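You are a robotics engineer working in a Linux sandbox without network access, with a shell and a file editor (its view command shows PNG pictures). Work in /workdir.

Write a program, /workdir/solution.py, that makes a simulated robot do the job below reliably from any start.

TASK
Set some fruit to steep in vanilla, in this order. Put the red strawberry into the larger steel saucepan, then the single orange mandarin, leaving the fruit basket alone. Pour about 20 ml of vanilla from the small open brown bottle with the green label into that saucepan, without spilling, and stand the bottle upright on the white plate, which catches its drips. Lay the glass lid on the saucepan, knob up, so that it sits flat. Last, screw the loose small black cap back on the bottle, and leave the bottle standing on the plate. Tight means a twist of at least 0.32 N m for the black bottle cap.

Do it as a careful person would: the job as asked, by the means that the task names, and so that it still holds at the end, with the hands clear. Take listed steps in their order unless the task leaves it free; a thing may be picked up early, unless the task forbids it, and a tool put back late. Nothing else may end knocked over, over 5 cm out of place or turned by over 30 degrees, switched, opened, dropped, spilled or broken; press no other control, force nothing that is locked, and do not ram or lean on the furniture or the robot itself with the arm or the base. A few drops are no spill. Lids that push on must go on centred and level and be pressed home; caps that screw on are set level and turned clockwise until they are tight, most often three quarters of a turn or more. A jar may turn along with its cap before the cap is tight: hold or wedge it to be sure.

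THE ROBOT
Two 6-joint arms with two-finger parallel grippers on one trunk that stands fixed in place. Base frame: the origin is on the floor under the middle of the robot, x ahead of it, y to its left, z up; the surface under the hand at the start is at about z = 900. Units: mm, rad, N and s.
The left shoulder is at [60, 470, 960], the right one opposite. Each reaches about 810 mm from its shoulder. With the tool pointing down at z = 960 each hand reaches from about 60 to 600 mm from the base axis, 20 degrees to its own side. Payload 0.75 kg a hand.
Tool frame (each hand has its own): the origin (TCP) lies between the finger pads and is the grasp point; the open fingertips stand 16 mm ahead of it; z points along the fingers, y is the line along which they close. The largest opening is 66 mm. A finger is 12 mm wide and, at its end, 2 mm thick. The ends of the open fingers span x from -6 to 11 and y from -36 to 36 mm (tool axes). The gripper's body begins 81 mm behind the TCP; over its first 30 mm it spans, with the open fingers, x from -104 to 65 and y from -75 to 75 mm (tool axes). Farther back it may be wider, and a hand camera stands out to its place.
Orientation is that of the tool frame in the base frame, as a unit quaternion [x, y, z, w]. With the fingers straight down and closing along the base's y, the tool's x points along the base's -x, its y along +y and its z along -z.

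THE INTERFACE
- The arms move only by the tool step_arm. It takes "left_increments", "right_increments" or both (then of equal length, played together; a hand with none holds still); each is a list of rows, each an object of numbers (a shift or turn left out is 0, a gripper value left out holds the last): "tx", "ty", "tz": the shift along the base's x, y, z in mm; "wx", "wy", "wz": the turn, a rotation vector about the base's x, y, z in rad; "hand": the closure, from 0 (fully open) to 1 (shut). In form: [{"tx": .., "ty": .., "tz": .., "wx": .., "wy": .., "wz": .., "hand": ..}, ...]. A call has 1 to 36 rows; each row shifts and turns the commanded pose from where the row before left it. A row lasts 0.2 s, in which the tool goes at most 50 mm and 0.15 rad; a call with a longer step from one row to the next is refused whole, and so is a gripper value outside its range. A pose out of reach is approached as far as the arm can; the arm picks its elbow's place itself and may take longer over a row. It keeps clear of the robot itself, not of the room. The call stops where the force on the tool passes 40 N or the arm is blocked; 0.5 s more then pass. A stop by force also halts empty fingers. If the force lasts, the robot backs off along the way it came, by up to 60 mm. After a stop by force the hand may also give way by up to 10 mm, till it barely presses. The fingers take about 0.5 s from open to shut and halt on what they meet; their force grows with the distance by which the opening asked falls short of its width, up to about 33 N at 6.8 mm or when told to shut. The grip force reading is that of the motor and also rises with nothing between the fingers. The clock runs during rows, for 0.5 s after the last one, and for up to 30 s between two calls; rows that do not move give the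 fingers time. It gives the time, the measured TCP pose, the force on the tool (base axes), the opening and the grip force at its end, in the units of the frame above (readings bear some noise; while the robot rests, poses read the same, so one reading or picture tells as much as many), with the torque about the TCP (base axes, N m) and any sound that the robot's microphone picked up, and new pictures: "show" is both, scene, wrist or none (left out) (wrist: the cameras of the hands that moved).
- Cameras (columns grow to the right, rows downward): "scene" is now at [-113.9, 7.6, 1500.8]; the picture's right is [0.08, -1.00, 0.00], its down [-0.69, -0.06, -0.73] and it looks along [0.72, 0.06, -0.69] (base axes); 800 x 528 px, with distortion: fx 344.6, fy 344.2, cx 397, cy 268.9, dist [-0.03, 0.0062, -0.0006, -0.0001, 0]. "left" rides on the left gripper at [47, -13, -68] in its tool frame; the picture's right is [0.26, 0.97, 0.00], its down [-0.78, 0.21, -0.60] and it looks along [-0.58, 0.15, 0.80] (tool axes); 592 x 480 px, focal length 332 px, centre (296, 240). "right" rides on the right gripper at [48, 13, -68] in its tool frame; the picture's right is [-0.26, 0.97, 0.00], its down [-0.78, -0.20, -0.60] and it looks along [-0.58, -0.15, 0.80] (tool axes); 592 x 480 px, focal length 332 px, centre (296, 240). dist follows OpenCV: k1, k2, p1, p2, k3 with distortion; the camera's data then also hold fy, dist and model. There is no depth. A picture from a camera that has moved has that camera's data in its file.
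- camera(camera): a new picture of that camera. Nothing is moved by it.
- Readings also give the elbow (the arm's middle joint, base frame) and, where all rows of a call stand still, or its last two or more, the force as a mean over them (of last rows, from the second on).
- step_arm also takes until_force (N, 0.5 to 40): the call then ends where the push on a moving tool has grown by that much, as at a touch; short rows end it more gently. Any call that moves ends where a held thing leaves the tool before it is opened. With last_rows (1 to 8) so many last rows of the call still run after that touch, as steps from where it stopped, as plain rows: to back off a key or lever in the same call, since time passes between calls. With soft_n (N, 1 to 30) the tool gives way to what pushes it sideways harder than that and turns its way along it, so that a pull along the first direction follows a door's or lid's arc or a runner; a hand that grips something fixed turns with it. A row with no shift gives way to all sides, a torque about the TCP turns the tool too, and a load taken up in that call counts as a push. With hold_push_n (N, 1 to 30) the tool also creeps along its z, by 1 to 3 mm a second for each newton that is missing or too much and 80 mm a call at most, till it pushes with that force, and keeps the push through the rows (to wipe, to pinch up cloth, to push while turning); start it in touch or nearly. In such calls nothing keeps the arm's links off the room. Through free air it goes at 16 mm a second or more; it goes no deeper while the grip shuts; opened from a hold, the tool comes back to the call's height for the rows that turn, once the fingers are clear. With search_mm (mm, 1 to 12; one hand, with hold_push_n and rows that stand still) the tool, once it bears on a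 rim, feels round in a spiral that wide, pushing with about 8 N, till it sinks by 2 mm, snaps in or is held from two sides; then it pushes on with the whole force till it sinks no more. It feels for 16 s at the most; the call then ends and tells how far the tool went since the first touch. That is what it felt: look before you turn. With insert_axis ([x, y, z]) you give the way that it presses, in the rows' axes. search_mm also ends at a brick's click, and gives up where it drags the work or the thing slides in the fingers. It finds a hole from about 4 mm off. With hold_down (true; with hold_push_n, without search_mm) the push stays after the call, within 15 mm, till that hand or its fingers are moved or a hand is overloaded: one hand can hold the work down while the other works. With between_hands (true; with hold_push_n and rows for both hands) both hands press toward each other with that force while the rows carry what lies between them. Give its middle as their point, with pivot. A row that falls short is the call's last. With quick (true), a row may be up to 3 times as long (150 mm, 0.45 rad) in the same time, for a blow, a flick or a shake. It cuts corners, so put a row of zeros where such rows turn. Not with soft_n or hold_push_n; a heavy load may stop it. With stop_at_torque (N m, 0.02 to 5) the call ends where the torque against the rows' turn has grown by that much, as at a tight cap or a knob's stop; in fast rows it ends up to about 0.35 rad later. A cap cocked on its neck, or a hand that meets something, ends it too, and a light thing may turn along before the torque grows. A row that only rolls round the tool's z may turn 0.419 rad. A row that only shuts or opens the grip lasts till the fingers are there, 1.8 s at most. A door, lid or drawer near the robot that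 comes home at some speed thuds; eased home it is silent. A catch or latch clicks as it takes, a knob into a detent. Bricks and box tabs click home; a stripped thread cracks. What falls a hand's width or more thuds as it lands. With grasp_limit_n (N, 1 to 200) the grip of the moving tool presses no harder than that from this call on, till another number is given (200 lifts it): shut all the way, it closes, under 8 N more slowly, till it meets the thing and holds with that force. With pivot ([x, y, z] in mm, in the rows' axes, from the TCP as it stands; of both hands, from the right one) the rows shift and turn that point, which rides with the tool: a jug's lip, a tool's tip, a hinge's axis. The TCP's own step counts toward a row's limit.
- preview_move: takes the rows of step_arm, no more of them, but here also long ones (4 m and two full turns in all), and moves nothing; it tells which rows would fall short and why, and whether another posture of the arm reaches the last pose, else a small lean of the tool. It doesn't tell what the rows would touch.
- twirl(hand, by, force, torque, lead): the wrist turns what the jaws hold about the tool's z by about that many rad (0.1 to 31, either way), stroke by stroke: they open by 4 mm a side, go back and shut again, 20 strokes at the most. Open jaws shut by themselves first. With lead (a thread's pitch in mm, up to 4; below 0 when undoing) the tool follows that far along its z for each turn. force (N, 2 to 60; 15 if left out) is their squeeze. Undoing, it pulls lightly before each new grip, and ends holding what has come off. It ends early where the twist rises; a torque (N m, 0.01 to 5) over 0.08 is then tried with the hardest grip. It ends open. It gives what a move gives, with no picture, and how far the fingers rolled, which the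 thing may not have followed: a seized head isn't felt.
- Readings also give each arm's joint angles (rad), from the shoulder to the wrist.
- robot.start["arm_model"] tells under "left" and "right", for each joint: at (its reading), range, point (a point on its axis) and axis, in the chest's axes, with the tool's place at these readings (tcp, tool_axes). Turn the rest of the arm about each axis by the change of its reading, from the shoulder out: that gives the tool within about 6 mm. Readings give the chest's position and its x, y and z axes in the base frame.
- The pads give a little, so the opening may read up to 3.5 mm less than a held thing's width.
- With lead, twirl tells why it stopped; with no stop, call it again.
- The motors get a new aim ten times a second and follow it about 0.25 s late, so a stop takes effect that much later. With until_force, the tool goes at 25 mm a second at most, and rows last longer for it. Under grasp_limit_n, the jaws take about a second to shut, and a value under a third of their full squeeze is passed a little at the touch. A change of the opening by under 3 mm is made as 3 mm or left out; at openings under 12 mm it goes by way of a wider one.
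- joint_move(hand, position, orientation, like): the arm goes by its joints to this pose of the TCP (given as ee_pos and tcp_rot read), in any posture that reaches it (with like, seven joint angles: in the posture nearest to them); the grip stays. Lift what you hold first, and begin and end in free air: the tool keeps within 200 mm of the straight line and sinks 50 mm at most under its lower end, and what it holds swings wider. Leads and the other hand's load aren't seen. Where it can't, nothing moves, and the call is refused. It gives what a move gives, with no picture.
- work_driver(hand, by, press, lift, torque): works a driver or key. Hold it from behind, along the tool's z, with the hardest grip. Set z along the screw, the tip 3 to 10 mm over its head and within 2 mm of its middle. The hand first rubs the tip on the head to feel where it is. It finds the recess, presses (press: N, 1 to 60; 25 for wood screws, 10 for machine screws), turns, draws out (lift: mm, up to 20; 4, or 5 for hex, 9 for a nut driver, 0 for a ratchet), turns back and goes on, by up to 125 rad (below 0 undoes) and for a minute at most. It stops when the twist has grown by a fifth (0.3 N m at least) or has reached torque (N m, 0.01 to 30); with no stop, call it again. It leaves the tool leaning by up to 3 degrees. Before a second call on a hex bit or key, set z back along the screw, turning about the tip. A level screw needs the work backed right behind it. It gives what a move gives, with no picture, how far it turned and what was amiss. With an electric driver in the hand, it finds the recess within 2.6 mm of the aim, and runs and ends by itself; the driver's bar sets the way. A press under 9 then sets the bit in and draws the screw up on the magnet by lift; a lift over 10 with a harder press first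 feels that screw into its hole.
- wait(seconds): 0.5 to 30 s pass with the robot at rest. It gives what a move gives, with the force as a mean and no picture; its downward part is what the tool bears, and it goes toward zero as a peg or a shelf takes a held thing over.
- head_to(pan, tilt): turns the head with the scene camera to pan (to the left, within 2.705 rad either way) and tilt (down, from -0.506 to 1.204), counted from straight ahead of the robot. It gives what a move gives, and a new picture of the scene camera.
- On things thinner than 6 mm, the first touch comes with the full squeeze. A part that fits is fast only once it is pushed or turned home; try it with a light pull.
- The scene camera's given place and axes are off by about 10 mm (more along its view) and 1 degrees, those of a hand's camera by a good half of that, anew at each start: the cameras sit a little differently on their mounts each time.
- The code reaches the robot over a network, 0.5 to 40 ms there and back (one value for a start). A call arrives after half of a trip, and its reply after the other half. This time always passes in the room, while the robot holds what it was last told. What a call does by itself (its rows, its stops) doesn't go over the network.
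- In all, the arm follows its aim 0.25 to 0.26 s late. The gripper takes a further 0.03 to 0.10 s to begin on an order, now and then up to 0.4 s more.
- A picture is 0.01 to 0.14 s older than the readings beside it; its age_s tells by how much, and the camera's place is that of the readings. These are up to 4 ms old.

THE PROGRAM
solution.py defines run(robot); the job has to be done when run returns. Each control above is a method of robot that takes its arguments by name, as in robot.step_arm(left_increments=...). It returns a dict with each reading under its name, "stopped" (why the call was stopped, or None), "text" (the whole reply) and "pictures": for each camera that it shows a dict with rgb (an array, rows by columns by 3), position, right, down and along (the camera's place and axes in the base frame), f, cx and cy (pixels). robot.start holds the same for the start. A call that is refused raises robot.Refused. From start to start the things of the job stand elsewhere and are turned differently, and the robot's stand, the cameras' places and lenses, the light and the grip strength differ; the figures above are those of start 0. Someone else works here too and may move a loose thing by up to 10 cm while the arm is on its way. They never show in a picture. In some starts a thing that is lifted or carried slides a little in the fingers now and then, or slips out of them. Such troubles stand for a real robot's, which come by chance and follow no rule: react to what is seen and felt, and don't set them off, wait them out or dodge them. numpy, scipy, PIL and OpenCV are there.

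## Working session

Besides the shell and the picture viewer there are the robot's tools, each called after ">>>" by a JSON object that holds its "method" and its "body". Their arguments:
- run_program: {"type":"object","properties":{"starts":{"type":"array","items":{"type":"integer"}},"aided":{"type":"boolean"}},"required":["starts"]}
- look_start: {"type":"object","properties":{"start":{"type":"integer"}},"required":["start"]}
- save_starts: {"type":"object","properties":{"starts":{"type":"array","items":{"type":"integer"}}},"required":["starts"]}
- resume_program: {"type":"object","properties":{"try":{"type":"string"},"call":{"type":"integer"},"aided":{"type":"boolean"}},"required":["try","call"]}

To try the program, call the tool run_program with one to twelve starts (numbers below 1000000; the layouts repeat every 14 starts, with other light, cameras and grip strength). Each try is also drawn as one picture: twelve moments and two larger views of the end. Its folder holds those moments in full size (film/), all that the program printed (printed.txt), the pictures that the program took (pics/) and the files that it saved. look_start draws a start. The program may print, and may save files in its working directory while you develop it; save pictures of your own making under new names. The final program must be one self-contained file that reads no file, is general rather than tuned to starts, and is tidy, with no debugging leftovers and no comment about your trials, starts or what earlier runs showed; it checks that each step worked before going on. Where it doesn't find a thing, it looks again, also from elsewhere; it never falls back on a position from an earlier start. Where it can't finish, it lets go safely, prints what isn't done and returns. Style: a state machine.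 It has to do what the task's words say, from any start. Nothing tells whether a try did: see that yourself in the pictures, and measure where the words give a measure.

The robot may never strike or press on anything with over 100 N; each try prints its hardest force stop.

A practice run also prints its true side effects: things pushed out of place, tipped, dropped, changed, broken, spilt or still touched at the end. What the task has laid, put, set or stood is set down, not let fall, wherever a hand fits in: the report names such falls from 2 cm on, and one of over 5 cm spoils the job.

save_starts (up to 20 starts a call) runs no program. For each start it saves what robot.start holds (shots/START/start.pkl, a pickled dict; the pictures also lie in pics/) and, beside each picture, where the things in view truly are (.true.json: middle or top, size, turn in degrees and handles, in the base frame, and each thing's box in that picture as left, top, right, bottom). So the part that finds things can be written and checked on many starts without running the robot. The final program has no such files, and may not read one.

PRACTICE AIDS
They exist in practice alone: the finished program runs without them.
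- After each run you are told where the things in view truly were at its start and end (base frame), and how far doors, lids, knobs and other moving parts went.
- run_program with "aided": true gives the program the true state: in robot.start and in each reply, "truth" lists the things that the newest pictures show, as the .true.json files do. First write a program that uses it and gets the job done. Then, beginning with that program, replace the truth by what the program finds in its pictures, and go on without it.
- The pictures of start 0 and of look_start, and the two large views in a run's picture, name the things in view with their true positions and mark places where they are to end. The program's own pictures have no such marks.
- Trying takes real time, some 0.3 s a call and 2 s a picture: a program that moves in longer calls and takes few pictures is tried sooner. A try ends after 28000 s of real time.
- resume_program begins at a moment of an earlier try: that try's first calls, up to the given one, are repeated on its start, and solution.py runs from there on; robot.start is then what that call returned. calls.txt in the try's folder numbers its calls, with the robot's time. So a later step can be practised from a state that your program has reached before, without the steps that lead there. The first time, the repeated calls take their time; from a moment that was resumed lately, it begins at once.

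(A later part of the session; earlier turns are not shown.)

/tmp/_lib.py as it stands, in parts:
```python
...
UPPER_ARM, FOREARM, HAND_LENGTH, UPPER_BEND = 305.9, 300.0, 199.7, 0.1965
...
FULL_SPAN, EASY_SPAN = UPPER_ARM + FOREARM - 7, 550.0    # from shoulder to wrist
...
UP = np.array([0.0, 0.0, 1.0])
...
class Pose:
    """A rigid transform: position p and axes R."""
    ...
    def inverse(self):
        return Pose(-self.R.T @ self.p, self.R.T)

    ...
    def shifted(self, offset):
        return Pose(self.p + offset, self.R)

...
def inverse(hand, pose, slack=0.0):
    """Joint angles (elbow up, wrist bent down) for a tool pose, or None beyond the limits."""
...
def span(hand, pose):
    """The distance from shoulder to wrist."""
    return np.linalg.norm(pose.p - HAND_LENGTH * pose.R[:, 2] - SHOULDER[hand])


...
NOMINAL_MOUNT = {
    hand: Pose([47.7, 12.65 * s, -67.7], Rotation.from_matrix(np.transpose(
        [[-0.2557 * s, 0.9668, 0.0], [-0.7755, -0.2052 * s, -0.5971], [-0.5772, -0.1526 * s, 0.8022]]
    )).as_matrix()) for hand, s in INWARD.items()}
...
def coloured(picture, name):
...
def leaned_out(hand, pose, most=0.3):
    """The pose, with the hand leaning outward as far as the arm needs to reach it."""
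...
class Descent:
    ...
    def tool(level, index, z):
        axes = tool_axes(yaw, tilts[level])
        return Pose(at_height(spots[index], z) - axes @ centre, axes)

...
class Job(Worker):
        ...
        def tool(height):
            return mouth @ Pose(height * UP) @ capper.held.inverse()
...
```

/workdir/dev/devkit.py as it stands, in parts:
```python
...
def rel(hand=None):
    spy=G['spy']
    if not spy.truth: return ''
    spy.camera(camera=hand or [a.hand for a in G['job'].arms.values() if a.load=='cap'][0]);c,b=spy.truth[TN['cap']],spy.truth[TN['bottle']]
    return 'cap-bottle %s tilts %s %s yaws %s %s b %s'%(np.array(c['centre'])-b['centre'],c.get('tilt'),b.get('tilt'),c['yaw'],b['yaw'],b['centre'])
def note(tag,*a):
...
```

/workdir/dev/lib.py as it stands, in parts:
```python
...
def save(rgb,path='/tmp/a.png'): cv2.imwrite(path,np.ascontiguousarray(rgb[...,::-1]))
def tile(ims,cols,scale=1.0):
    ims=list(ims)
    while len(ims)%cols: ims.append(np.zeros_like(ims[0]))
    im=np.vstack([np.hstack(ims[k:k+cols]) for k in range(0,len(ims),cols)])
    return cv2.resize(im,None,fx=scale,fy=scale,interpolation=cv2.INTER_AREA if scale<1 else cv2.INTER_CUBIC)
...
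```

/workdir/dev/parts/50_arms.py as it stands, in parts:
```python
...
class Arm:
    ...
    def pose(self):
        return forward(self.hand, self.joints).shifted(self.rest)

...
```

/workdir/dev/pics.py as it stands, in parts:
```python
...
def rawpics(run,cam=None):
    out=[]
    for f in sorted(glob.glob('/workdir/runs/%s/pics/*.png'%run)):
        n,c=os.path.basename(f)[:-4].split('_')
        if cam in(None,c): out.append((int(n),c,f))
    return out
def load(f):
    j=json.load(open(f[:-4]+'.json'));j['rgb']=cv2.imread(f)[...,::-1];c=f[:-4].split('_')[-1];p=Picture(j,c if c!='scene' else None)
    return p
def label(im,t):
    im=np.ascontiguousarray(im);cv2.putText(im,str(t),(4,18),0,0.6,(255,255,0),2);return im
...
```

```bash
cd /workdir/dev; grep -n "def rise" -A26 parts/60_job.py; grep -n "def alone" -A16 parts/60_job.py; grep -n "def solve" -A14 parts/50_arms.py; grep -n "def leaned_out" -A16 parts/*.py; tail -22 ../runs/062_start124/calls.txt | cut -c1-200; cat pics.py
```

```text
225:    def rise(self, arm):
226-        """Straight up out of whatever the hand is near; an empty one opens a little first."""
227-        if not arm.load:
228-            arm.grip(min(arm.opening + 24, MAX_OPENING))
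229-        height = np.clip(SAFE_HEIGHT + 90 - arm.pose.p[2], 0, 110)
230-        if height > 5:
231-            arm.move(arm.through([leaned_out(arm.hand, arm.pose.shifted(share * height * UP), 0.6)
232-                                  for share in (0.25, 0.5, 0.75, 1)], 60))
233-
234-    # ---- handling
235-
236-    def pinch(self, name, stance):
237-        """Shuts the fingers on a thing that has just been seen, following it if it stands a little elsewhere."""
238-        arm, grip = self.alone(stance.hand), GRIPS[name]
239-        if arm.opening < MAX_OPENING - 1.5:
240-            arm.grip(MAX_OPENING)
241-        self.travel(arm, stance.back)
242-        stance = stance.at(self.align(arm, name))
243-        axis = stance.down.R[:, 2]
244-        before = leaned_out(arm.hand, stance.down.shifted(-28 * axis))
245-        arm.line(before, 60)
246-        arm.settle(before, within=2, along=axis)
247-        arm.line(leaned_out(arm.hand, stance.down.shifted(-4 * axis)), 45)
248-        stance = stance.at(self.align(arm, name))
249-        arm.settle(stance.down, within=grip.precision)
250-        width = arm.grip(0, grip.force, 7 if grip.force < 8 else 3)
251-        note("took", arm, name, stance)
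182:    def alone(self, hand):
183-        """The arm, once the other one has gone out of its way (if that holds nothing)."""
184-        other = self.arms[OTHER[hand]]
185-        if not other.load and np.linalg.norm(other.pose.p - self.rest_pose(other.hand).p) > 40:
186-            self.travel(other, self.rest_pose(other.hand))
187-        return self.arms[hand]
188-
189-    def step_aside(self, arm):
190-        """Swings a loaded arm to its own side, so that the other one can look."""
191-        self.alone(arm.hand)
192-        self.rise(arm)
193-        self.travel(arm, arm.pose.turned((0.25 * INWARD[arm.hand] - arm.joints[0]) * UP, SHOULDER[arm.hand]))
194-
195-    def travel(self, arm, goal, speed=None):
196-        """Swings the arm to the pose; where something is in the way, it first goes straight up."""
197-        speed = speed or (130 if arm.load else 220)
198-        rise = self.free_arc(arm, goal) if self.room.places else 0.0
85:    def solve(self, pose):
86-        q = inverse(self.hand, pose.shifted(-self.rest), slack=1.0)
87-        if q is None:
88-            raise Trouble(f"the {self.hand} arm cannot reach {np.round(pose.p)}")
89-        return q
90-
91-    def picture(self):
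92-        reply = self.rig.call("camera", camera=self.hand)
93-        picture = Picture(reply["pictures"][self.hand], self.hand, self.opening)
94-        picture.pose = self.pose @ self.mount
95-        picture.mask_fingers(self.mount)
96-        return picture
97-
98-    def look(self):
99-        """A picture whose pose, and the arm's with it, is corrected on the counter's speckles."""
parts/55_plans.py:38:def leaned_out(hand, pose, most=0.3):
parts/55_plans.py-39-    """The pose, with the hand leaning outward as far as the arm needs to reach it."""
parts/55_plans.py-40-    axis = np.cross(heading(bearing(hand, pose.p)), UP)
parts/55_plans.py-41-    for lean in np.arange(0, most + 0.01, 0.03):
parts/55_plans.py-42-        leaned = pose.turned(lean * axis, pose.p)
parts/55_plans.py-43-        if span(hand, leaned) < FULL_SPAN:
parts/55_plans.py-44-            break
parts/55_plans.py-45-    return leaned
parts/55_plans.py-46-
parts/55_plans.py-47-
parts/55_plans.py-48-class Stance:
parts/55_plans.py-49-    """A tool pose at a thing, with the pose drawn back from it and the one lifted over it."""
parts/55_plans.py-50-
parts/55_plans.py-51-    def __init__(self, hand, place, yaw, held):
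parts/55_plans.py-52-        self.hand, self.place, self.yaw, self.held, self.cost = hand, place, yaw, held, 0.0
parts/55_plans.py-53-        self.down = Pose(place, rot_z(yaw)) @ held.inverse()
parts/55_plans.py-54-
404 587.7 s step_arm
405 589.0 s step_arm
406 590.3 s step_arm
407 591.7 s step_arm
408 593.0 s step_arm
409 594.3 s step_arm
410 595.6 s step_arm
411 597.0 s step_arm
412 598.5 s step_arm
413 600.9 s step_arm
414 602.2 s step_arm
415 603.5 s step_arm
416 604.9 s step_arm
417 606.2 s step_arm
418 607.6 s step_arm
419 615.1 s step_arm
420 616.4 s step_arm
421 618.6 s step_arm
422 620.1 s step_arm
423 622.0 s step_arm
424 623.8 s step_arm
425 629.1 s step_arm
from lib import *
import json
def rawpics(run,cam=None):
    out=[]
    for f in sorted(glob.glob('/workdir/runs/%s/pics/*.png'%run)):
        n,c=os.path.basename(f)[:-4].split('_')
        if cam in(None,c): out.append((int(n),c,f))
    return out
def load(f):
    j=json.load(open(f[:-4]+'.json'));j['rgb']=cv2.imread(f)[...,::-1];c=f[:-4].split('_')[-1];p=Picture(j,c if c!='scene' else None)
    return p
def label(im,t):
    im=np.ascontiguousarray(im);cv2.putText(im,str(t),(4,18),0,0.6,(255,255,0),2);return im
if __name__=='__main__':
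    import sys
    cols,scale=int(sys.argv[1]),float(sys.argv[2]);ims=[]
    for a in sys.argv[3:]:
        run,ns=a.split(':');P={n:f for n,c,f in rawpics(run)}
        for n in ns.split(','):
            for k in ([int(n)] if '-' not in n else [k for k in P if int(n.split('-')[0])<=k<=int(n.split('-')[1])]):
                ims.append(label((255*(cv2.resize(cv2.imread(P[k])[...,::-1],(592,480))/255.)**0.75).astype(np.uint8),k))
    save(tile(ims,cols,scale))
def loadm(f):
    p=load(f)
    if p.hand: p.mask_fingers(NOMINAL_MOUNT[p.hand])
    return p
def mapfor(run):
    import pickle
    pics=[loadm(f) for n,c,f in rawpics(run) if c!='scene' and n>0][6:18]
    m=CounterMap(pics);pics=[p for p in pics if p.located];m.rescale(pics,true_scale(pics));return m
```

View /workdir/runs/062_start124/film.png

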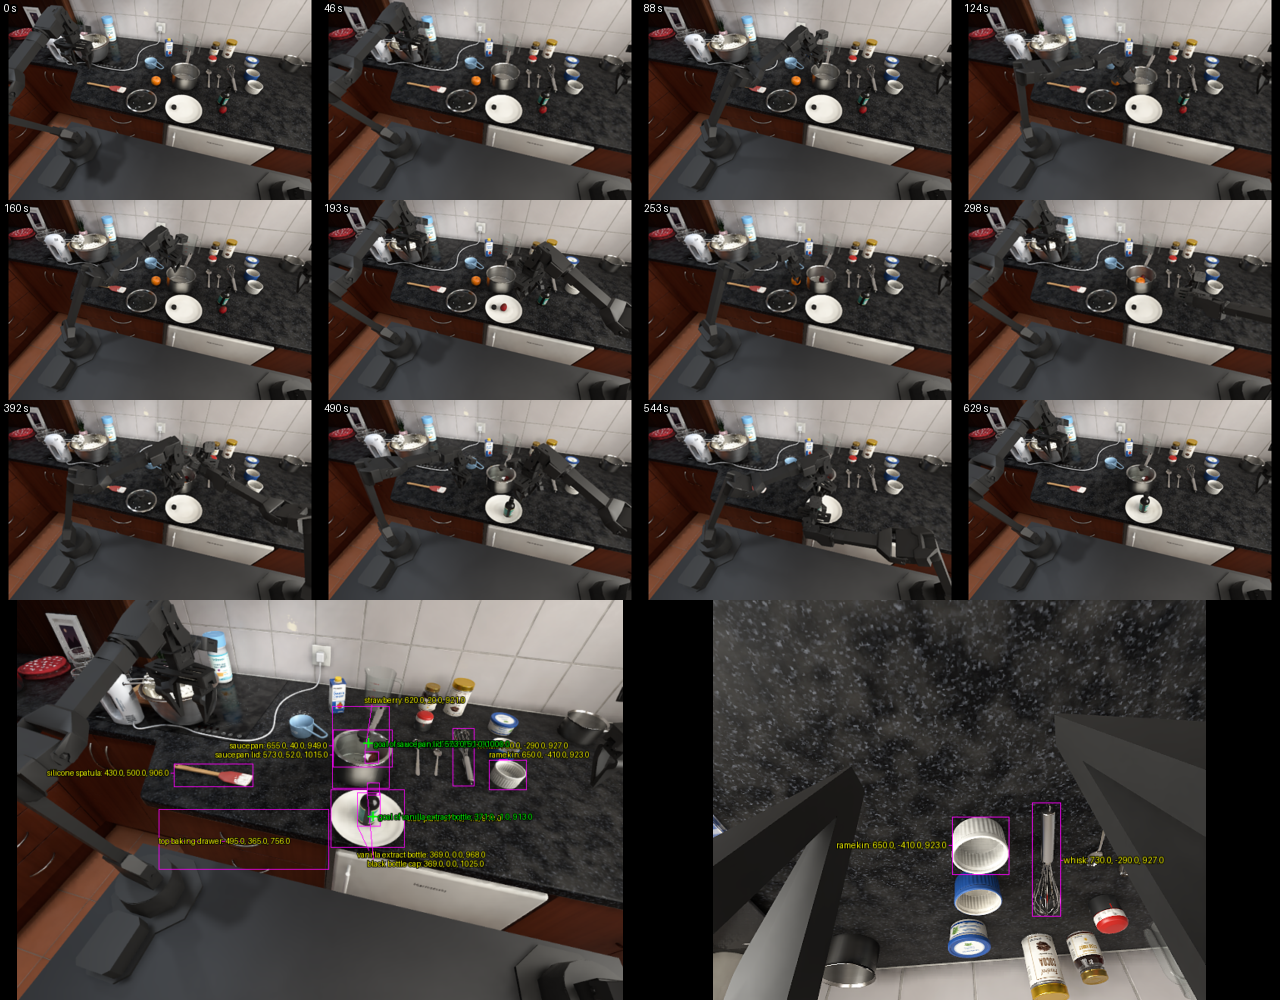

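```bash
cd /workdir/dev; grep -n "^def inverse" -A48 parts/10_geometry.py; grep -n "JOINT_LOW =\|JOINT_HIGH =\|JOINT_LOW, \|FULL_SPAN =\|FULL_SPAN," parts/*.py; grep -n "def span" -A6 parts/*.py; grep -n "def capping_place" -A36 parts/55_plans.py; grep -n "TWISTING =" -B2 -A2 parts/*.py; sed -n 40,84p parts/50_arms.py; ls ../runs/062_start124/pics | tail -8
```

```text
126:def inverse(hand, pose, slack=0.0):
127-    """Joint angles (elbow up, wrist bent down) for a tool pose, or None beyond the limits."""
128-    wrist = pose.p - HAND_LENGTH * pose.R[:, 2] - SHOULDER[hand]
129-    length = np.linalg.norm(wrist)
130-    if not 100 < length < UPPER_ARM + FOREARM:
131-        return None
132-    yaw = np.arctan2(wrist[1], wrist[0])
133-    lean = np.arctan2(np.hypot(wrist[0], wrist[1]), wrist[2])
134-    upper = lean - np.arccos((UPPER_ARM**2 + length**2 - FOREARM**2) / (2 * UPPER_ARM * length))
135-    fore = lean + np.arccos((FOREARM**2 + length**2 - UPPER_ARM**2) / (2 * FOREARM * length))
136-    W = (rot_z(yaw) @ rot_y(fore)).T @ pose.R
137-    q = np.array([yaw, upper - UPPER_BEND, fore - upper + UPPER_BEND, np.arctan2(W[1, 2], W[0, 2]),
138-                  np.arccos(np.clip(W[2, 2], -1, 1)), np.arctan2(W[2, 1], -W[2, 0])])
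139-    margin = slack * np.array([0.03, 0.03, 0.15, 0.03, 0.03, 0.03])
140-    return q if np.all((q > JOINT_LOW - margin) & (q < JOINT_HIGH + margin)) else None
141-
142-
143-def span(hand, pose):
144-    """The distance from shoulder to wrist."""
145-    return np.linalg.norm(pose.p - HAND_LENGTH * pose.R[:, 2] - SHOULDER[hand])
146-
147-
148-def read_joints(reply, hand):
149-    q = np.array(reply[hand + "_joint angles"], float)[[0, 1, 3, 4, 5, 6]]
150-    return q * np.where([1, 0, 0, 1, 0, 1], INWARD[hand], 1.0)
151-
152-
parts/10_geometry.py:19:JOINT_LOW = np.array([-3.0, -1.75, 0.42, -3.0, -1.78, -3.02])
parts/10_geometry.py:20:JOINT_HIGH = np.array([3.0, 1.17, 3.0, 3.0, 2.16, 3.02])
parts/10_geometry.py:21:FULL_SPAN, EASY_SPAN = UPPER_ARM + FOREARM - 7, 550.0    # from shoulder to wrist
parts/10_geometry.py:143:def span(hand, pose):
parts/10_geometry.py-144-    """The distance from shoulder to wrist."""
parts/10_geometry.py-145-    return np.linalg.norm(pose.p - HAND_LENGTH * pose.R[:, 2] - SHOULDER[hand])
parts/10_geometry.py-146-
parts/10_geometry.py-147-
parts/10_geometry.py-148-def read_joints(reply, hand):
parts/10_geometry.py-149-    q = np.array(reply[hand + "_joint angles"], float)[[0, 1, 3, 4, 5, 6]]
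320:def capping_place(room, capper, tools=(Pose([0, 0, BOTTLE_HEIGHT + 29], tool_axes(0, 0)),)):
321-    """The bottle's pose on the plate, as near its middle and as upright as lets the capping arm
322-    reach these tool poses over it; and its lean, which is infinite where none will do."""
323-    plate = room.places["plate"] + PLATE_FLOOR * UP
324-    yaw = bearing(capper, plate)
325-    for offset, lean in [(0, 0), (13, 0), (26, 0)] + [(38, lean) for lean in np.arange(0, 0.3, 0.03)]:
326-        spot = plate - offset * heading(yaw)
327-        bottle = Pose(spot).turned(lean * np.cross(UP, -heading(yaw)), spot - BOTTLE_RADIUS * heading(yaw))
328-        if all(span(capper, bottle @ tool) < FULL_SPAN - 2 for tool in tools):
329-            return bottle, lean
330-    return bottle, np.inf
parts/55_plans.py-30-         "pan": Grip(PAN_HEIGHT - 1, 8, 5, 20, 1.5, 0.0, (36, 43, 50, 58), rim=PAN_RIM - 2.5)}
parts/55_plans.py-31-STEADYING = Grip(61, 7, 47, 200, 1.8, 0.05, (75,)).hold(np.radians(75))
parts/55_plans.py:32:TWISTING = Grip(8.5, 4, 26, 12, 1.1, 0.02, (0,), 2.5).hold(0)
parts/55_plans.py-33-STANDOFF, LIFT = 55.0, 22.0
parts/55_plans.py-34-PAN_IN_REACH = 655.0    # up to this far from a shoulder, the hand gets down to the pan's floor
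        except self.robot.Refused as refusal:
            raise Trouble(f"{control} was refused: {refusal}") from refusal
        self.readings.update(reply)
        return reply


class Arm:
    """One arm. Its poses are true ones: the readings corrected by what its camera has seen."""

    def __init__(self, rig, hand):
        self.rig, self.hand = rig, hand
        self.mount = NOMINAL_MOUNT[hand]
        self.offset = np.zeros(6)    # true joint angles less their readings
        self.rest = np.zeros(3)      # the position error that those offsets leave
        self.load = None             # the name of the thing held
        self.held = Pose()           # its pose in the tool frame
        self.wound = np.zeros(6)     # where each joint stands in its friction's dead band

    @property
    def joints(self):
        return read_joints(self.rig.readings, self.hand) + self.offset

    @property
    def pose(self):
        return forward(self.hand, self.joints).shifted(self.rest)

    @property
    def opening(self):
        return self.rig.readings[self.hand + "_gripper_width"]

    @property
    def twist(self):
        """The torque with which the hand turns something clockwise about the tool's z."""
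        return -np.dot(self.rig.readings[self.hand + "_moment"], self.pose.R[:, 2])

    def skin(self):
        """Points on the hand and on what it holds, in the tool frame."""
        points = hand_skin(self.hand, self.opening)
        return np.vstack([points, self.held.place(load_skin(self.load))]) if self.load else points

    def bulk(self, q=None):
        """Points on the forearm, the hand and its load at these joint angles, in the base frame."""
        q = self.joints if q is None else q
        return np.vstack([forward(self.hand, q).shifted(self.rest).place(self.skin()), forearm_skin(self.hand, q)])

394_left.json
394_left.png
397_left.json
397_left.png
404_left.json
404_left.png
406_left.json
406_left.png
```

```bash
cd /workdir/dev; awk '{print $1,$2,$4}' ../runs/062_start121/calls.txt | awk 'NR%40==0' | tr '\n' ';'; ls ../runs/062_start121/pics | awk -F_ '{printf "%s%s ",$1,substr($2,1,1)}' | cut -c1-1500
```

```text
40 61.3 camera;80 146.0 step_arm;120 211.4 camera;160 279.6 step_arm;200 299.5 step_arm;240 321.2 camera;280 348.6 camera;320 379.0 wait;360 446.6 step_arm;400 540.3 step_arm;440 611.1 step_arm;480 663.1 step_arm;520 729.9 step_arm;560 823.5 wait;600 894.6 wait;640 965.6 wait;680 1036.7 wait;720 1107.8 wait;760 1178.8 wait;800 1249.8 wait;840 1320.8 wait;880 1391.9 wait;920 1463.0 wait;960 1534.0 wait;1000 1605.0 wait;1040 1676.0 wait;000l 000l 000r 000r 000s 000s 004r 004r 006r 006r 008r 008r 014l 014l 016l 016l 018l 018l 024r 024r 026r 026r 028r 028r 031r 031r 033r 033r 035r 035r 039l 039l 041l 041l 043l 043l 046l 046l 048l 048l 050l 050l 051s 051s 055r 055r 056s 056s 058r 058r 062r 062r 071r 071r 072s 072s 074r 074r 075s 075s 077r 077r 080r 080r 085r 085r 087s 087s 089r 089r 1002r 1002r 1004r 1004r 1006r 1006r 1008r 1008r 100r 100r 1010r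 1010r 1012r 1012r 1014r 1014r 1016r 1016r 1018r 1018r 1020r 1020r 1022r 1022r 1024r 1024r 1026r 1026r 1028r 1028r 1030r 1030r 1032r 1032r 1034r 1034r 1036r 1036r 1038r 1038r 1040r 1040r 1042r 1042r 1044r 1044r 1046r 1046r 1049r 1049r 104l 104l 1051r 1051r 1053r 1053r 1055r 1055r 1057r 1057r 1059r 1059r 105s 105s 1061r 1061r 1063r 1063r 1065r 1065r 1067r 1067r 1069r 1069r 1071r 1071r 1073r 1073r 1075r 1075r 1077r 1077r 1079r 1079r 107l 107l 1081r 1081r 1083r 1083r 1085r 1085r 1087r 1087r 1089r 1089r 1091r 1091r 1093r 1093r 1095r 1095r 1098r 1098r 1100r 1100r 1102r 1102r 1104r 1104r 1106r 1106r 1108r 1108r 110l 110l 1110r 1110r 115l 115l 117l 117l 123l 123l 127r 127r 128s 128s 131r 131r 134r 134r 141r 141r 142s 142s 144r 144r 157r 157r 159r 159r 160s 160s 162r 162r 167r 167r 172r 172r 173r 173r 174s 174s 177l 177l 178r 178r 184l 184l 186l 186l 188l 188l 190l 190l 192l 192l 194l 194l 196l 196l 198l 198l 200l 200l 202l 202l 204l 204l 206l 206l 209l 209l 211l 211l 213l 213l 215l 215l 217l 217l 219l 219l 221l 221l 223l 223l 225l 225l 227l 227l 229l 229l 231l 231l 233l 233l 23
```

```bash
cd /workdir/dev; cat > t75.py <<'E'
from pics import *
print(UPPER_ARM,FOREARM,FULL_SPAN,HAND_LENGTH)
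p=load('/workdir/runs/062_start124/pics/406_left.png');tool=p.pose@NOMINAL_MOUNT['left'].inverse();print(tool.p,tool.R[:,2],span('left',tool),inverse('left',tool,1))
t=Pose([346,36,1042.],tool.R)
for dz in (0,15,30,48):
  for rest in ([0,0,0],[0,0,-3],[-3,3,-3]):
    q=leaned_out('left',t.shifted(dz*UP),0.6);print(dz,rest,'%.1f'%span('left',q.shifted(-np.array(rest))),inverse('left',q.shifted(-np.array(rest)),1))
E
python t75.py; grep -n "def believe" -A22 parts/50_arms.py; grep -n "def play" -A22 parts/50_arms.py;python pics.py 4 0.6 062_start121:335-480 >/dev/null; python -c "
from pics import *
print([(n,c[0]) for n,c,f in sorted(rawpics('062_start121')) if 330<n<560])"
```

```text
305.9 300.0 598.9 199.7
[ 349.56   39.   1032.47] [ 0.01  0.   -1.  ] 585.7482578187947 [-0.98  0.64  0.71  0.01  1.79  2.2 ]
0 [0, 0, 0] 590.7 [-0.99  0.66  0.65  0.01  1.84  2.19]
0 [0, 0, -3] 592.2 [-0.99  0.66  0.62  0.01  1.85  2.19]
0 [-3, 3, -3] 595.8 [-0.99  0.7   0.56  0.01  1.88  2.19]
15 [0, 0, 0] 598.0 [-0.99  0.7   0.52  0.01  1.92  2.19]
15 [0, 0, -3] 599.5 [-0.99  0.71  0.49  0.01  1.94  2.19]
15 [-3, 3, -3] 603.1 [-0.99  0.76  0.39  0.01  1.99  2.19]
30 [0, 0, 0] 595.2 [-0.99  0.64  0.57  0.01  1.87  2.19]
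30 [0, 0, -3] 596.7 [-0.99  0.65  0.54  0.01  1.89  2.19]
30 [-3, 3, -3] 600.3 [-0.99  0.69  0.47  0.01  1.92  2.19]
48 [0, 0, 0] 594.2 [-0.99  0.59  0.59  0.01  1.83  2.19]
48 [0, 0, -3] 595.8 [-0.99  0.6   0.56  0.01  1.85  2.19]
48 [-3, 3, -3] 599.3 [-0.99  0.64  0.49  0.01  1.88  2.19]
106:    def believe(self, pose):
107-        weight = 1 / np.array([0.7, 0.7, 0.7, 0.001, 0.001, 0.001])
108-        for _ in range(2):
109-            J = jacobian(self.hand, self.joints) * weight[:, None]
110-            error = forward(self.hand, self.joints).step_to(pose) * weight
111-            self.offset = self.offset + np.linalg.solve(J.T @ J + np.diag(OFFSET_SPREAD**-2), J.T @ error)
112-        self.rest = pose.p - forward(self.hand, self.joints).p
113-
114-    def wobble(self, point):
115-        """The basis of the errors that the arm's play leaves in the pose of a point on it."""
116-        turns = about(jacobian(self.hand, self.joints) * PLAY, self.pose.p, point)
117-        return np.c_[turns, np.eye(6)[:, :3]]
118-
119-    def parts(self):
120-        """Clouds of points whose hulls cover the fingers, the hand, the forearm and the upper arm."""
121-        elbow, wrist, _ = arm_chain(self.hand, self.joints)
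122-        points, count = self.pose.place(hand_skin(self.hand, self.opening)), len(FINGER_SKIN)
123-        ball = 45 * np.vstack([np.eye(3), -np.eye(3)])
124-        return [points[:count], points[count:2 * count], points[2 * count:],
125-                np.vstack([wrist + ball, elbow + ball]), np.vstack([SHOULDER[self.hand] + ball, elbow + ball])]
126-
127-    def rows_along(self, path, by_turns):
128-        """Rows that lead the joints through the path, ahead by their friction.
163:    def play(self, path, still=1, by_turns=False, **options):
164-        """Moves through the path of joint angles; returns why the move was stopped, or None."""
165-        first = self.joints
166-        rows, way = self.rows_along(path, by_turns)
167-        rows += [{}] * still
168-        stopped = self.send(rows, **options)
169-        if stopped:
170-            return stopped
171-        band = dead_band(self.hand, self.joints)
172-        farthest_back = (np.vstack([first, path]) * way).min(0)
173-        freed = self.joints * way - farthest_back > 0.002
174-        self.wound = np.where(freed, way * band, np.clip(self.wound + path[-1] - self.joints, -band, band))
175-        return None
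176-
177-    def stairs(self, path):
178-        """The path with shoulder and elbow taking turns, whichever raises the hand first."""
179-        steps = [self.joints]
180-        for index, q in enumerate(path):
181-            change = (q - steps[-1])[1:3]
182-            if change.prod() < 0 and min(q[2], steps[-1][2]) < 1.15:
183-                if np.abs(change * [2, 1]).max() < 0.05 and index < len(path) - 1:
184-                    continue
185-                steps.append(np.where(np.arange(6) == 1 + change.argmax(), steps[-1], q))
[(331, 'l'), (336, 'l'), (338, 'l'), (340, 'l'), (342, 'l'), (344, 'l'), (346, 'l'), (348, 'l'), (355, 'l'), (356, 'l'), (358, 's'), (360, 'r'), (365, 'r'), (371, 'l'), (372, 's'), (375, 'r'), (381, 'r'), (388, 'r'), (389, 's'), (401, 'l'), (408, 'l'), (415, 'l'), (417, 's'), (419, 'l'), (421, 'l'), (427, 'l'), (430, 's'), (432, 'r'), (442, 'l'), (443, 's'), (446, 'r'), (449, 'r'), (455, 'r'), (460, 'l'), (462, 's'), (464, 'l'), (467, 'l'), (474, 'l'), (481, 'l'), (489, 'l'), (496, 'l'), (500, 'l'), (503, 'l'), (506, 'r'), (507, 's'), (509, 'r'), (512, 'r'), (518, 'r'), (521, 'l'), (523, 'l'), (526, 'l'), (528, 'l'), (530, 'l'), (535, 'l'), (538, 'l'), (542, 'r'), (544, 'r'), (545, 'r'), (549, 'r'), (553, 'r'), (555, 'r')]
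```

```bash
cd /workdir/dev; for d in ../runs/057_*; do echo "$(basename $d) $(grep 'stroke q5' $d/log.txt | awk '{printf "%s ",$5}' | cut -c1-150)"; done; cat > t76.py <<'E'
from pics import *
for d in sorted(glob.glob('/workdir/runs/062_*')+glob.glob('/workdir/runs/058_*')):
    run=os.path.basename(d);out=[]
    for n,c,f in sorted(rawpics(run)):
        if c=='scene' or n<250: continue
        j=json.load(open(f[:-4]+'.json'));cam=Pose(np.array(j['position']),np.array([j['right'],j['down'],j['along']]).T);tool=cam@NOMINAL_MOUNT[c].inverse()
        if 1015<tool.p[2]<1045 and tool.R[2,2]<-0.97 and tool.p[0]<450:
            q=inverse(c,tool,5);out.append('%d%s:%s'%(n,c[0],'%.2f'%q[5] if q is not None else None))
    print(run,' '.join(out[-9:]))
E
python t76.py; sed -n 385,426p ../runs/062_start124/calls.txt | awk '{printf "%s:%s:%s ",$1,$2,substr($4,1,1)}'
```

```text
057_start105 -0.05 -0.04 -0.05 -0.08 -0.06 
057_start109 -1.56 -1.54 -1.52 -1.51 -1.49 -1.47 -1.62 -1.60 -1.59 -1.57 -1.55 -1.53 -1.56 -1.58 -1.56 -1.53 -1.52 -1.50 -1.48 -1.46 -1.45 -1.42 -1.40 -1.38 
057_start53 -1.55 -1.55 -1.55 -1.53 -1.51 -1.48 -1.47 -1.45 -1.57 -1.55 -1.52 -1.50 -1.49 -1.46 -1.44 -1.43 -1.41 -1.39 -1.37 -1.35 -1.34 -1.32 -1.29 -1.28 -1.26 
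057_start54 2.80 2.80 2.79 2.78 2.80 2.82 2.84 2.86 2.88 2.89 2.91 2.94 2.95 2.97 2.99 3.01 3.03 3.03 3.03 3.04 3.04 3.04 3.04 3.04 1.61 1.62 1.64 1.65 1.67 1.69 
057_start55 2.65 2.64 2.65 2.63 2.65 2.66 
057_start57 0.95 0.95 0.94 0.91 0.93 
057_start58 2.23 2.24 2.25 2.21 2.24 2.26 0.28 0.29 0.31 0.33 0.35 0.37 0.39 0.41 0.42 0.45 0.48 0.49 0.52 0.54 0.55 0.57 0.59 0.61 0.63 
057_start60 -1.54 -1.55 -1.54 -1.56 -1.54 -1.52 -1.51 -1.48 -1.46 -1.44 -1.42 -1.41 -1.39 -1.36 -1.34 -1.33 
057_start62 2.74 2.74 2.74 2.72 2.74 2.76 2.78 2.80 2.82 2.83 
057_start65 -1.40 -1.40 -1.41 -1.44 -1.42 -1.40 
058_start110 427l:-0.04 429l:-0.04
058_start111 359l:2.05
058_start112 385r:-2.13
058_start113 373l:1.97
058_start114 402l:1.66 404l:1.66
058_start115 410r:-2.04
058_start116 377r:-2.04
058_start117 413r:-2.18
058_start118 370l:2.12 372l:2.12
058_start119 408r:-0.67
062_start120 425r:-0.75
062_start121 555r:-2.01
062_start122 409r:-2.16
062_start123 448r:-2.11 450r:-2.11
062_start124 406l:2.20
062_start125 417l:2.06
062_start126 415r:-2.12
062_start127 416l:0.31
062_start128 358l:1.67 360l:1.67
062_start129 421r:-2.04
385:555.0:s 386:556.7:s 387:559.4:s 388:560.4:s 389:561.3:s 390:562.4:s 391:566.5:s 392:568.1:s 393:570.8:s 394:571.8:s 395:572.9:s 396:577.0:s 397:578.4:s 398:579.7:s 399:581.0:s 400:582.4:s 401:583.7:s 402:585.0:s 403:586.3:s 404:587.7:s 405:589.0:s 406:590.3:s 407:591.7:s 408:593.0:s 409:594.3:s 410:595.6:s 411:597.0:s 412:598.5:s 413:600.9:s 414:602.2:s 415:603.5:s 416:604.9:s 417:606.2:s 418:607.6:s 419:615.1:s 420:616.4:s 421:618.6:s 422:620.1:s 423:622.0:s 424:623.8:s 425:629.1:s 
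```

```bash
cd /workdir/dev; grep 'stroke q5' ../runs/057_start54/log.txt | cut -c1-150 | sed 's/tilts//; s/cap-bottle//' | awk 'NR<45'; python -c "
import pickle
s=pickle.load(open(sorted(__import__('glob').glob('/workdir/shots/*/start.pkl'))[0],'rb'));m=s['arm_model']['left'];print([j['range'] for j in (m['joints'] if isinstance(m,dict) and 'joints' in m else m)])"; sed -n 127,162p parts/50_arms.py
```

```text
[259 454]   stroke q5 2.80 w 25.6 twist 0.00 -> 0.09  [ 0.  1. 59.]  2 2 yaws 103.0 89.0 b [349.0, 34.0, 969.0] False
[266 468]   stroke q5 2.80 w 25.4 twist 0.00 -> 0.09  [-1.  2. 59.]  2 2 yaws 37.0 89.0 b [349.0, 34.0, 968.0] False
[273 480]   stroke q5 2.79 w 25.2 twist 0.00 -> 0.09  [ 0.  3. 57.]  2 3 yaws -31.0 89.0 b [348.0, 34.0, 969.0] False
[279 491]   stroke q5 2.78 w 25.6 twist 0.00 -> 0.27  [-1.  2. 57.]  2 2 yaws -97.0 89.0 b [350.0, 33.0, 968.0] False
[281 492]   stroke q5 2.80 w 25.6 twist 0.00 -> 0.27  [ 0.  2. 57.]  1 2 yaws -98.0 89.0 b [350.0, 33.0, 968.0] False
[283 494]   stroke q5 2.82 w 25.6 twist 0.00 -> 0.31  [ 0.  1. 57.]  1 2 yaws -99.0 89.0 b [350.0, 33.0, 968.0] False
[285 495]   stroke q5 2.84 w 25.6 twist 0.00 -> 0.33  [ 0.  1. 57.]  1 1 yaws -100.0 89.0 b [350.0, 33.0, 968.0] False
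[287 496]   stroke q5 2.86 w 25.6 twist 0.00 -> 0.36  [ 0.  1. 57.]  1 1 yaws -100.0 89.0 b [350.0, 33.0, 968.0] False
[289 498]   stroke q5 2.88 w 25.6 twist 0.00 -> 0.38  [ 1.  1. 57.]  1 1 yaws -101.0 89.0 b [350.0, 32.0, 968.0] False
[291 499]   stroke q5 2.89 w 25.6 twist 0.00 -> 0.41  [ 1.  1. 57.]  1 1 yaws -102.0 89.0 b [350.0, 32.0, 968.0] False
[293 500]   stroke q5 2.91 w 25.6 twist 0.00 -> 0.35  [ 1.  2. 57.]  1 1 yaws -103.0 89.0 b [350.0, 32.0, 968.0] False
[295 502]   stroke q5 2.94 w 25.4 twist 0.00 -> 0.40  [ 0.  1. 57.]  1 1 yaws -102.0 89.0 b [350.0, 33.0, 968.0] False
[297 503]   stroke q5 2.95 w 25.4 twist 0.00 -> 0.35  [ 0.  1. 57.]  1 1 yaws -102.0 89.0 b [350.0, 33.0, 968.0] False
[299 504]   stroke q5 2.97 w 25.4 twist 0.00 -> 0.35  [ 0.  1. 57.]  1 1 yaws -102.0 89.0 b [350.0, 33.0, 968.0] False
[301 506]   stroke q5 2.99 w 25.4 twist 0.00 -> 0.39  [ 0.  1. 57.]  1 1 yaws -103.0 89.0 b [350.0, 33.0, 968.0] False
[303 507]   stroke q5 3.01 w 25.2 twist 0.00 -> 0.41  [ 0.  1. 57.]  1 1 yaws -103.0 89.0 b [350.0, 33.0, 968.0] False
[305 509]   stroke q5 3.03 w 25.2 twist 0.00 -> 0.42  [ 0.  1. 57.]  1 1 yaws -103.0 89.0 b [350.0, 33.0, 968.0] False
[307 510]   stroke q5 3.03 w 25.2 twist 0.00 -> 0.35  [ 0.  1. 57.]  1 1 yaws -103.0 89.0 b [350.0, 33.0, 968.0] False
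[309 511]   stroke q5 3.03 w 25.2 twist 0.00 -> 0.36  [ 0.  1. 57.]  1 1 yaws -103.0 89.0 b [350.0, 33.0, 968.0] False
[311 513]   stroke q5 3.04 w 25.2 twist 0.00 -> 0.40  [ 0.  2. 57.]  1 1 yaws -104.0 89.0 b [350.0, 32.0, 968.0] False
[313 514]   stroke q5 3.04 w 25.2 twist 0.00 -> 0.37  [ 0.  2. 57.]  1 1 yaws -104.0 88.0 b [350.0, 32.0, 968.0] False
[315 516]   stroke q5 3.04 w 25.2 twist 0.00 -> 0.35  [-1.  1. 57.]  1 1 yaws -104.0 88.0 b [350.0, 32.0, 968.0] False
[317 517]   stroke q5 3.04 w 25.2 twist 0.00 -> 0.35  [-1.  2. 57.]  1 1 yaws -104.0 88.0 b [350.0, 32.0, 968.0] False
[319 518]   stroke q5 3.04 w 25.2 twist 0.00 -> 0.32  [-1.  1. 57.]  1 1 yaws -104.0 88.0 b [350.0, 32.0, 968.0] False
[326 527]   stroke q5 1.61 w 25.2 twist 0.00 -> 0.18  [-2.  2. 57.]  4 4 yaws -102.0 90.0 b [348.0, 35.0, 969.0] False
[328 528]   stroke q5 1.62 w 25.4 twist 0.00 -> 0.38  [-2.  3. 57.]  4 4 yaws -102.0 90.0 b [348.0, 35.0, 969.0] False
[330 530]   stroke q5 1.64 w 25.4 twist 0.00 -> 0.42  [-3.  3. 57.]  4 4 yaws -102.0 90.0 b [348.0, 35.0, 969.0] False
[332 531]   stroke q5 1.65 w 25.2 twist 0.00 -> 0.42  [-3.  3. 56.]  4 4 yaws -102.0 90.0 b [348.0, 35.0, 970.0] False
[334 532]   stroke q5 1.67 w 25.2 twist 0.00 -> 0.48  [-2.  3. 57.]  4 4 yaws -103.0 90.0 b [348.0, 35.0, 970.0] False
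[336 534]   stroke q5 1.69 w 25.2 twist 0.00 -> 0.45  [-2.  3. 57.]  4 4 yaws -103.0 90.0 b [348.0, 35.0, 970.0] False
[338 535]   stroke q5 1.71 w 25.2 twist 0.00 -> 0.45  [-2.  3. 57.]  4 4 yaws -104.0 90.0 b [348.0, 35.0, 970.0] False
[340 536]   stroke q5 1.73 w 25.2 twist 0.00 -> 0.48  [-2.  3. 57.]  4 4 yaws -105.0 90.0 b [348.0, 35.0, 970.0] False
[342 538]   stroke q5 1.75 w 25.2 twist 0.00 -> 0.53  [-2.  3. 56.]  4 4 yaws -105.0 90.0 b [348.0, 35.0, 971.0] False
    def rows_along(self, path, by_turns):
        """Rows that lead the joints through the path, ahead by their friction.

        By turns, the one of shoulder and elbow that stands still is eased first.
        """
        previous, way = self.joints, np.zeros(6)
        aims = [previous + self.wound - SAG]
        for q in path:
            idle = (q == previous) & np.array([0, 1, 1, 0, 0, 0], bool)
            if by_turns and idle.any():
                self.wound, way = np.where(idle, 0, self.wound), np.where(idle, 0, way)
                aims.append(previous + self.wound - SAG)
            turning = (np.abs(q - previous) > 0.0004) & (np.sign(q - previous) != way)
            way = np.where(turning, np.sign(q - previous), way)
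            jump = 0.85 * turning * (way * dead_band(self.hand, q) - self.wound)
            self.wound = self.wound + jump
            if len(aims) == 1 and abs(jump[1]) > 0.008:
                aims.append(previous + self.wound - SAG)
            aims.append(q + self.wound - SAG)
            previous = q
        poses = [forward(self.hand, aim - self.offset) for aim in aims]
        rows = []
        for step in (a.step_to(b) for a, b in zip(poses, poses[1:])):
            parts = int(max(np.linalg.norm(step[:3]) / 49, np.linalg.norm(step[3:]) / 0.147)) + 1
            rows += [dict(zip(ROW_KEYS, map(float, step / parts)))] * parts
        return rows, way

    def send(self, rows, **options):
        for begin in range(0, len(rows), MAX_ROWS):
            reply = self.rig.call("step_arm", **{self.hand + "_increments": rows[begin:begin + MAX_ROWS]},
                                  **options)
            if reply["stopped"]:
                self.wound = np.minimum(SAG, dead_band(self.hand, self.joints))
                return reply["stopped"]
        return None
Traceback (most recent call last):
  File "<string>", line 3, in <module>
    s=pickle.load(open(sorted(__import__('glob').glob('/workdir/shots/*/start.pkl'))[0],'rb'));m=s['arm_model']['left'];print([j['range'] for j in (m['joints'] if isinstance(m,dict) and 'joints' in m else m)])
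                                                                                                                               ~^^^^^^^^^
TypeError: string indices must be integers, not 'str'
```

```bash
cd /workdir/dev; python pics.py 4 0.62 062_start121:389,401,408,415,417,421,460,464,467,474,481,489; cp /tmp/a.png /tmp/b.png; cat > t77.py <<'E'
from pics import *
P=sorted(x for x in rawpics('062_start121') if x[0]>560 and x[1]=='right');print(len(P),P[0][0],P[-1][0])
sel=P[5:9]+P[100:104]+P[-4:]
rows=[label(load(f).rgb[60:420,120:480].copy(),n) for n,c,f in sel]
save(tile(rows,4,0.9))
E
python t77.py
```

```text
252 593 1110
```

View /tmp/b.png

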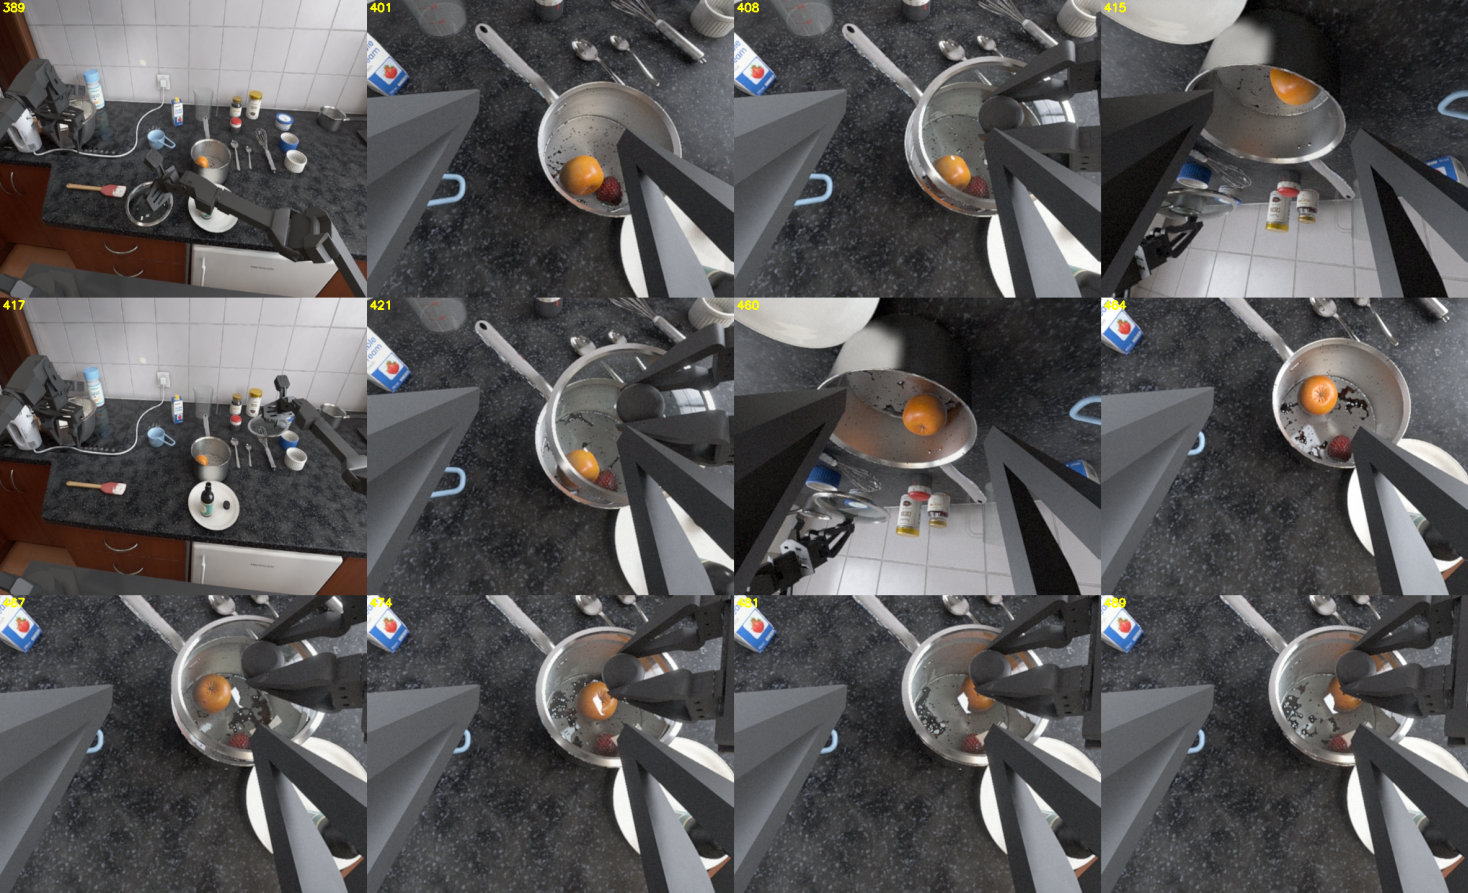

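View /tmp/a.png

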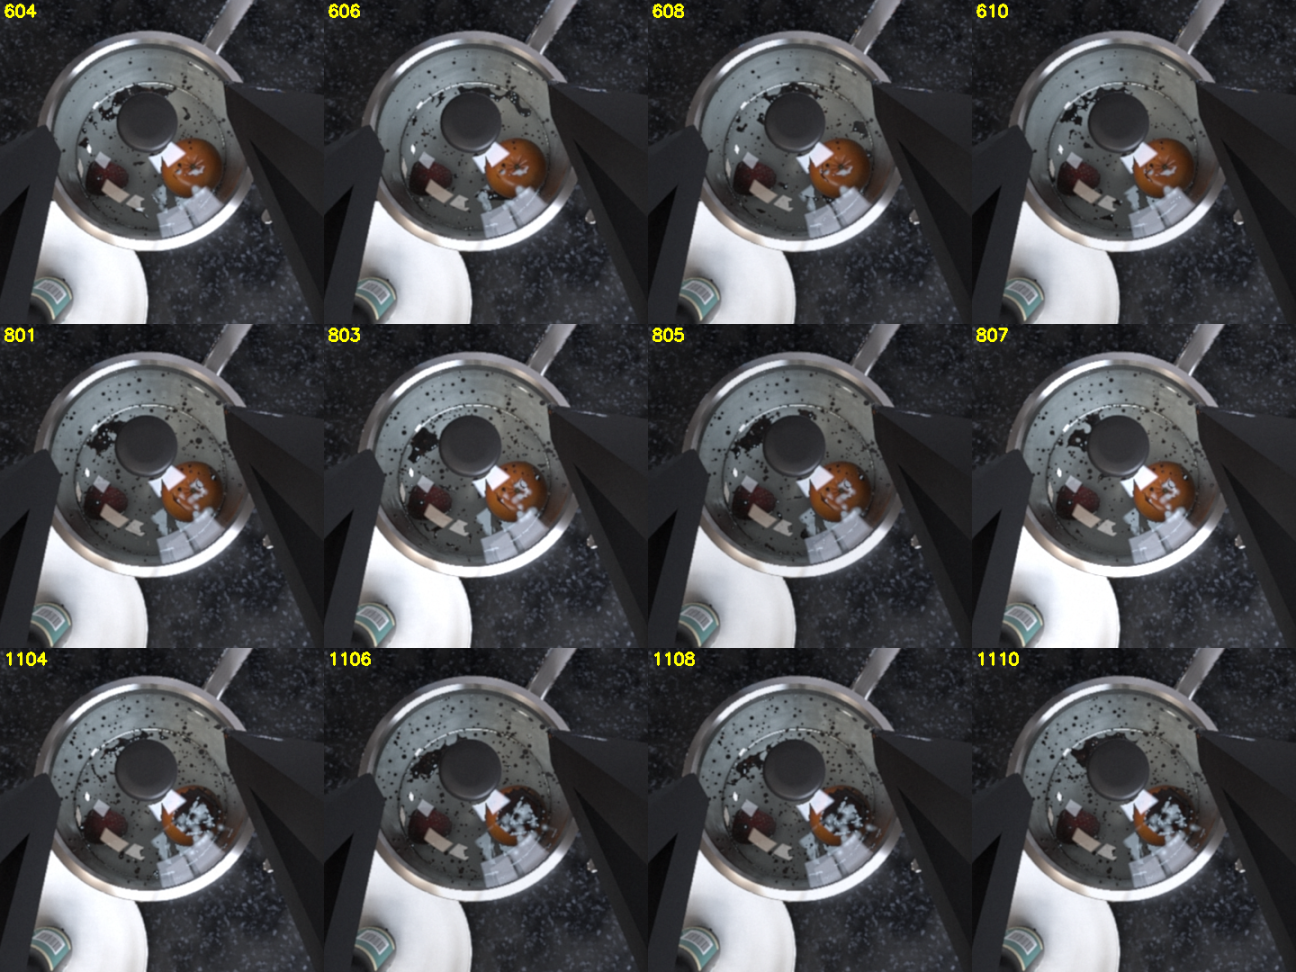

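```bash
cd /workdir/dev; cat > t78.py <<'E'
from pics import *
import sys
def dosepics(run):
    P=[x for x in sorted(rawpics(run)) if x[1]!='scene'];best=[];cur=[]
    for x in P:
        if cur and (x[1]!=cur[-1][1] or x[0]-cur[-1][0]>6): cur=[]
        cur.append(x)
        if len(cur)>len(best) and cur[0][0]<330: best=list(cur)
    return best
def crop(f,c=None):
    p=load(f)
    if c is None:
        g=cv2.GaussianBlur(p.grey,(0,0),2);m=coloured(p,'orange');ys,xs=np.nonzero(m);c=(int(np.median(xs)),int(np.median(ys))) if len(xs) else (296,240)
    return np.pad(p.rgb,((140,140),(140,140),(0,0)))[c[1]:c[1]+280,c[0]:c[0]+280].copy(),c
if __name__=='__main__':
    rows=[];N=int(sys.argv[1])
    for run in sys.argv[3:]:
        D=dosepics(run)[-N:];_,c=crop(D[-2][2])
        rows+=[label(crop(f,c)[0],'%s %d'%(run[-3:],n)) for n,_,f in D]
    save(tile(rows,int(sys.argv[2]),0.64))
E
python t78.py 32 8 062_start121
```

```text
(no output)
```

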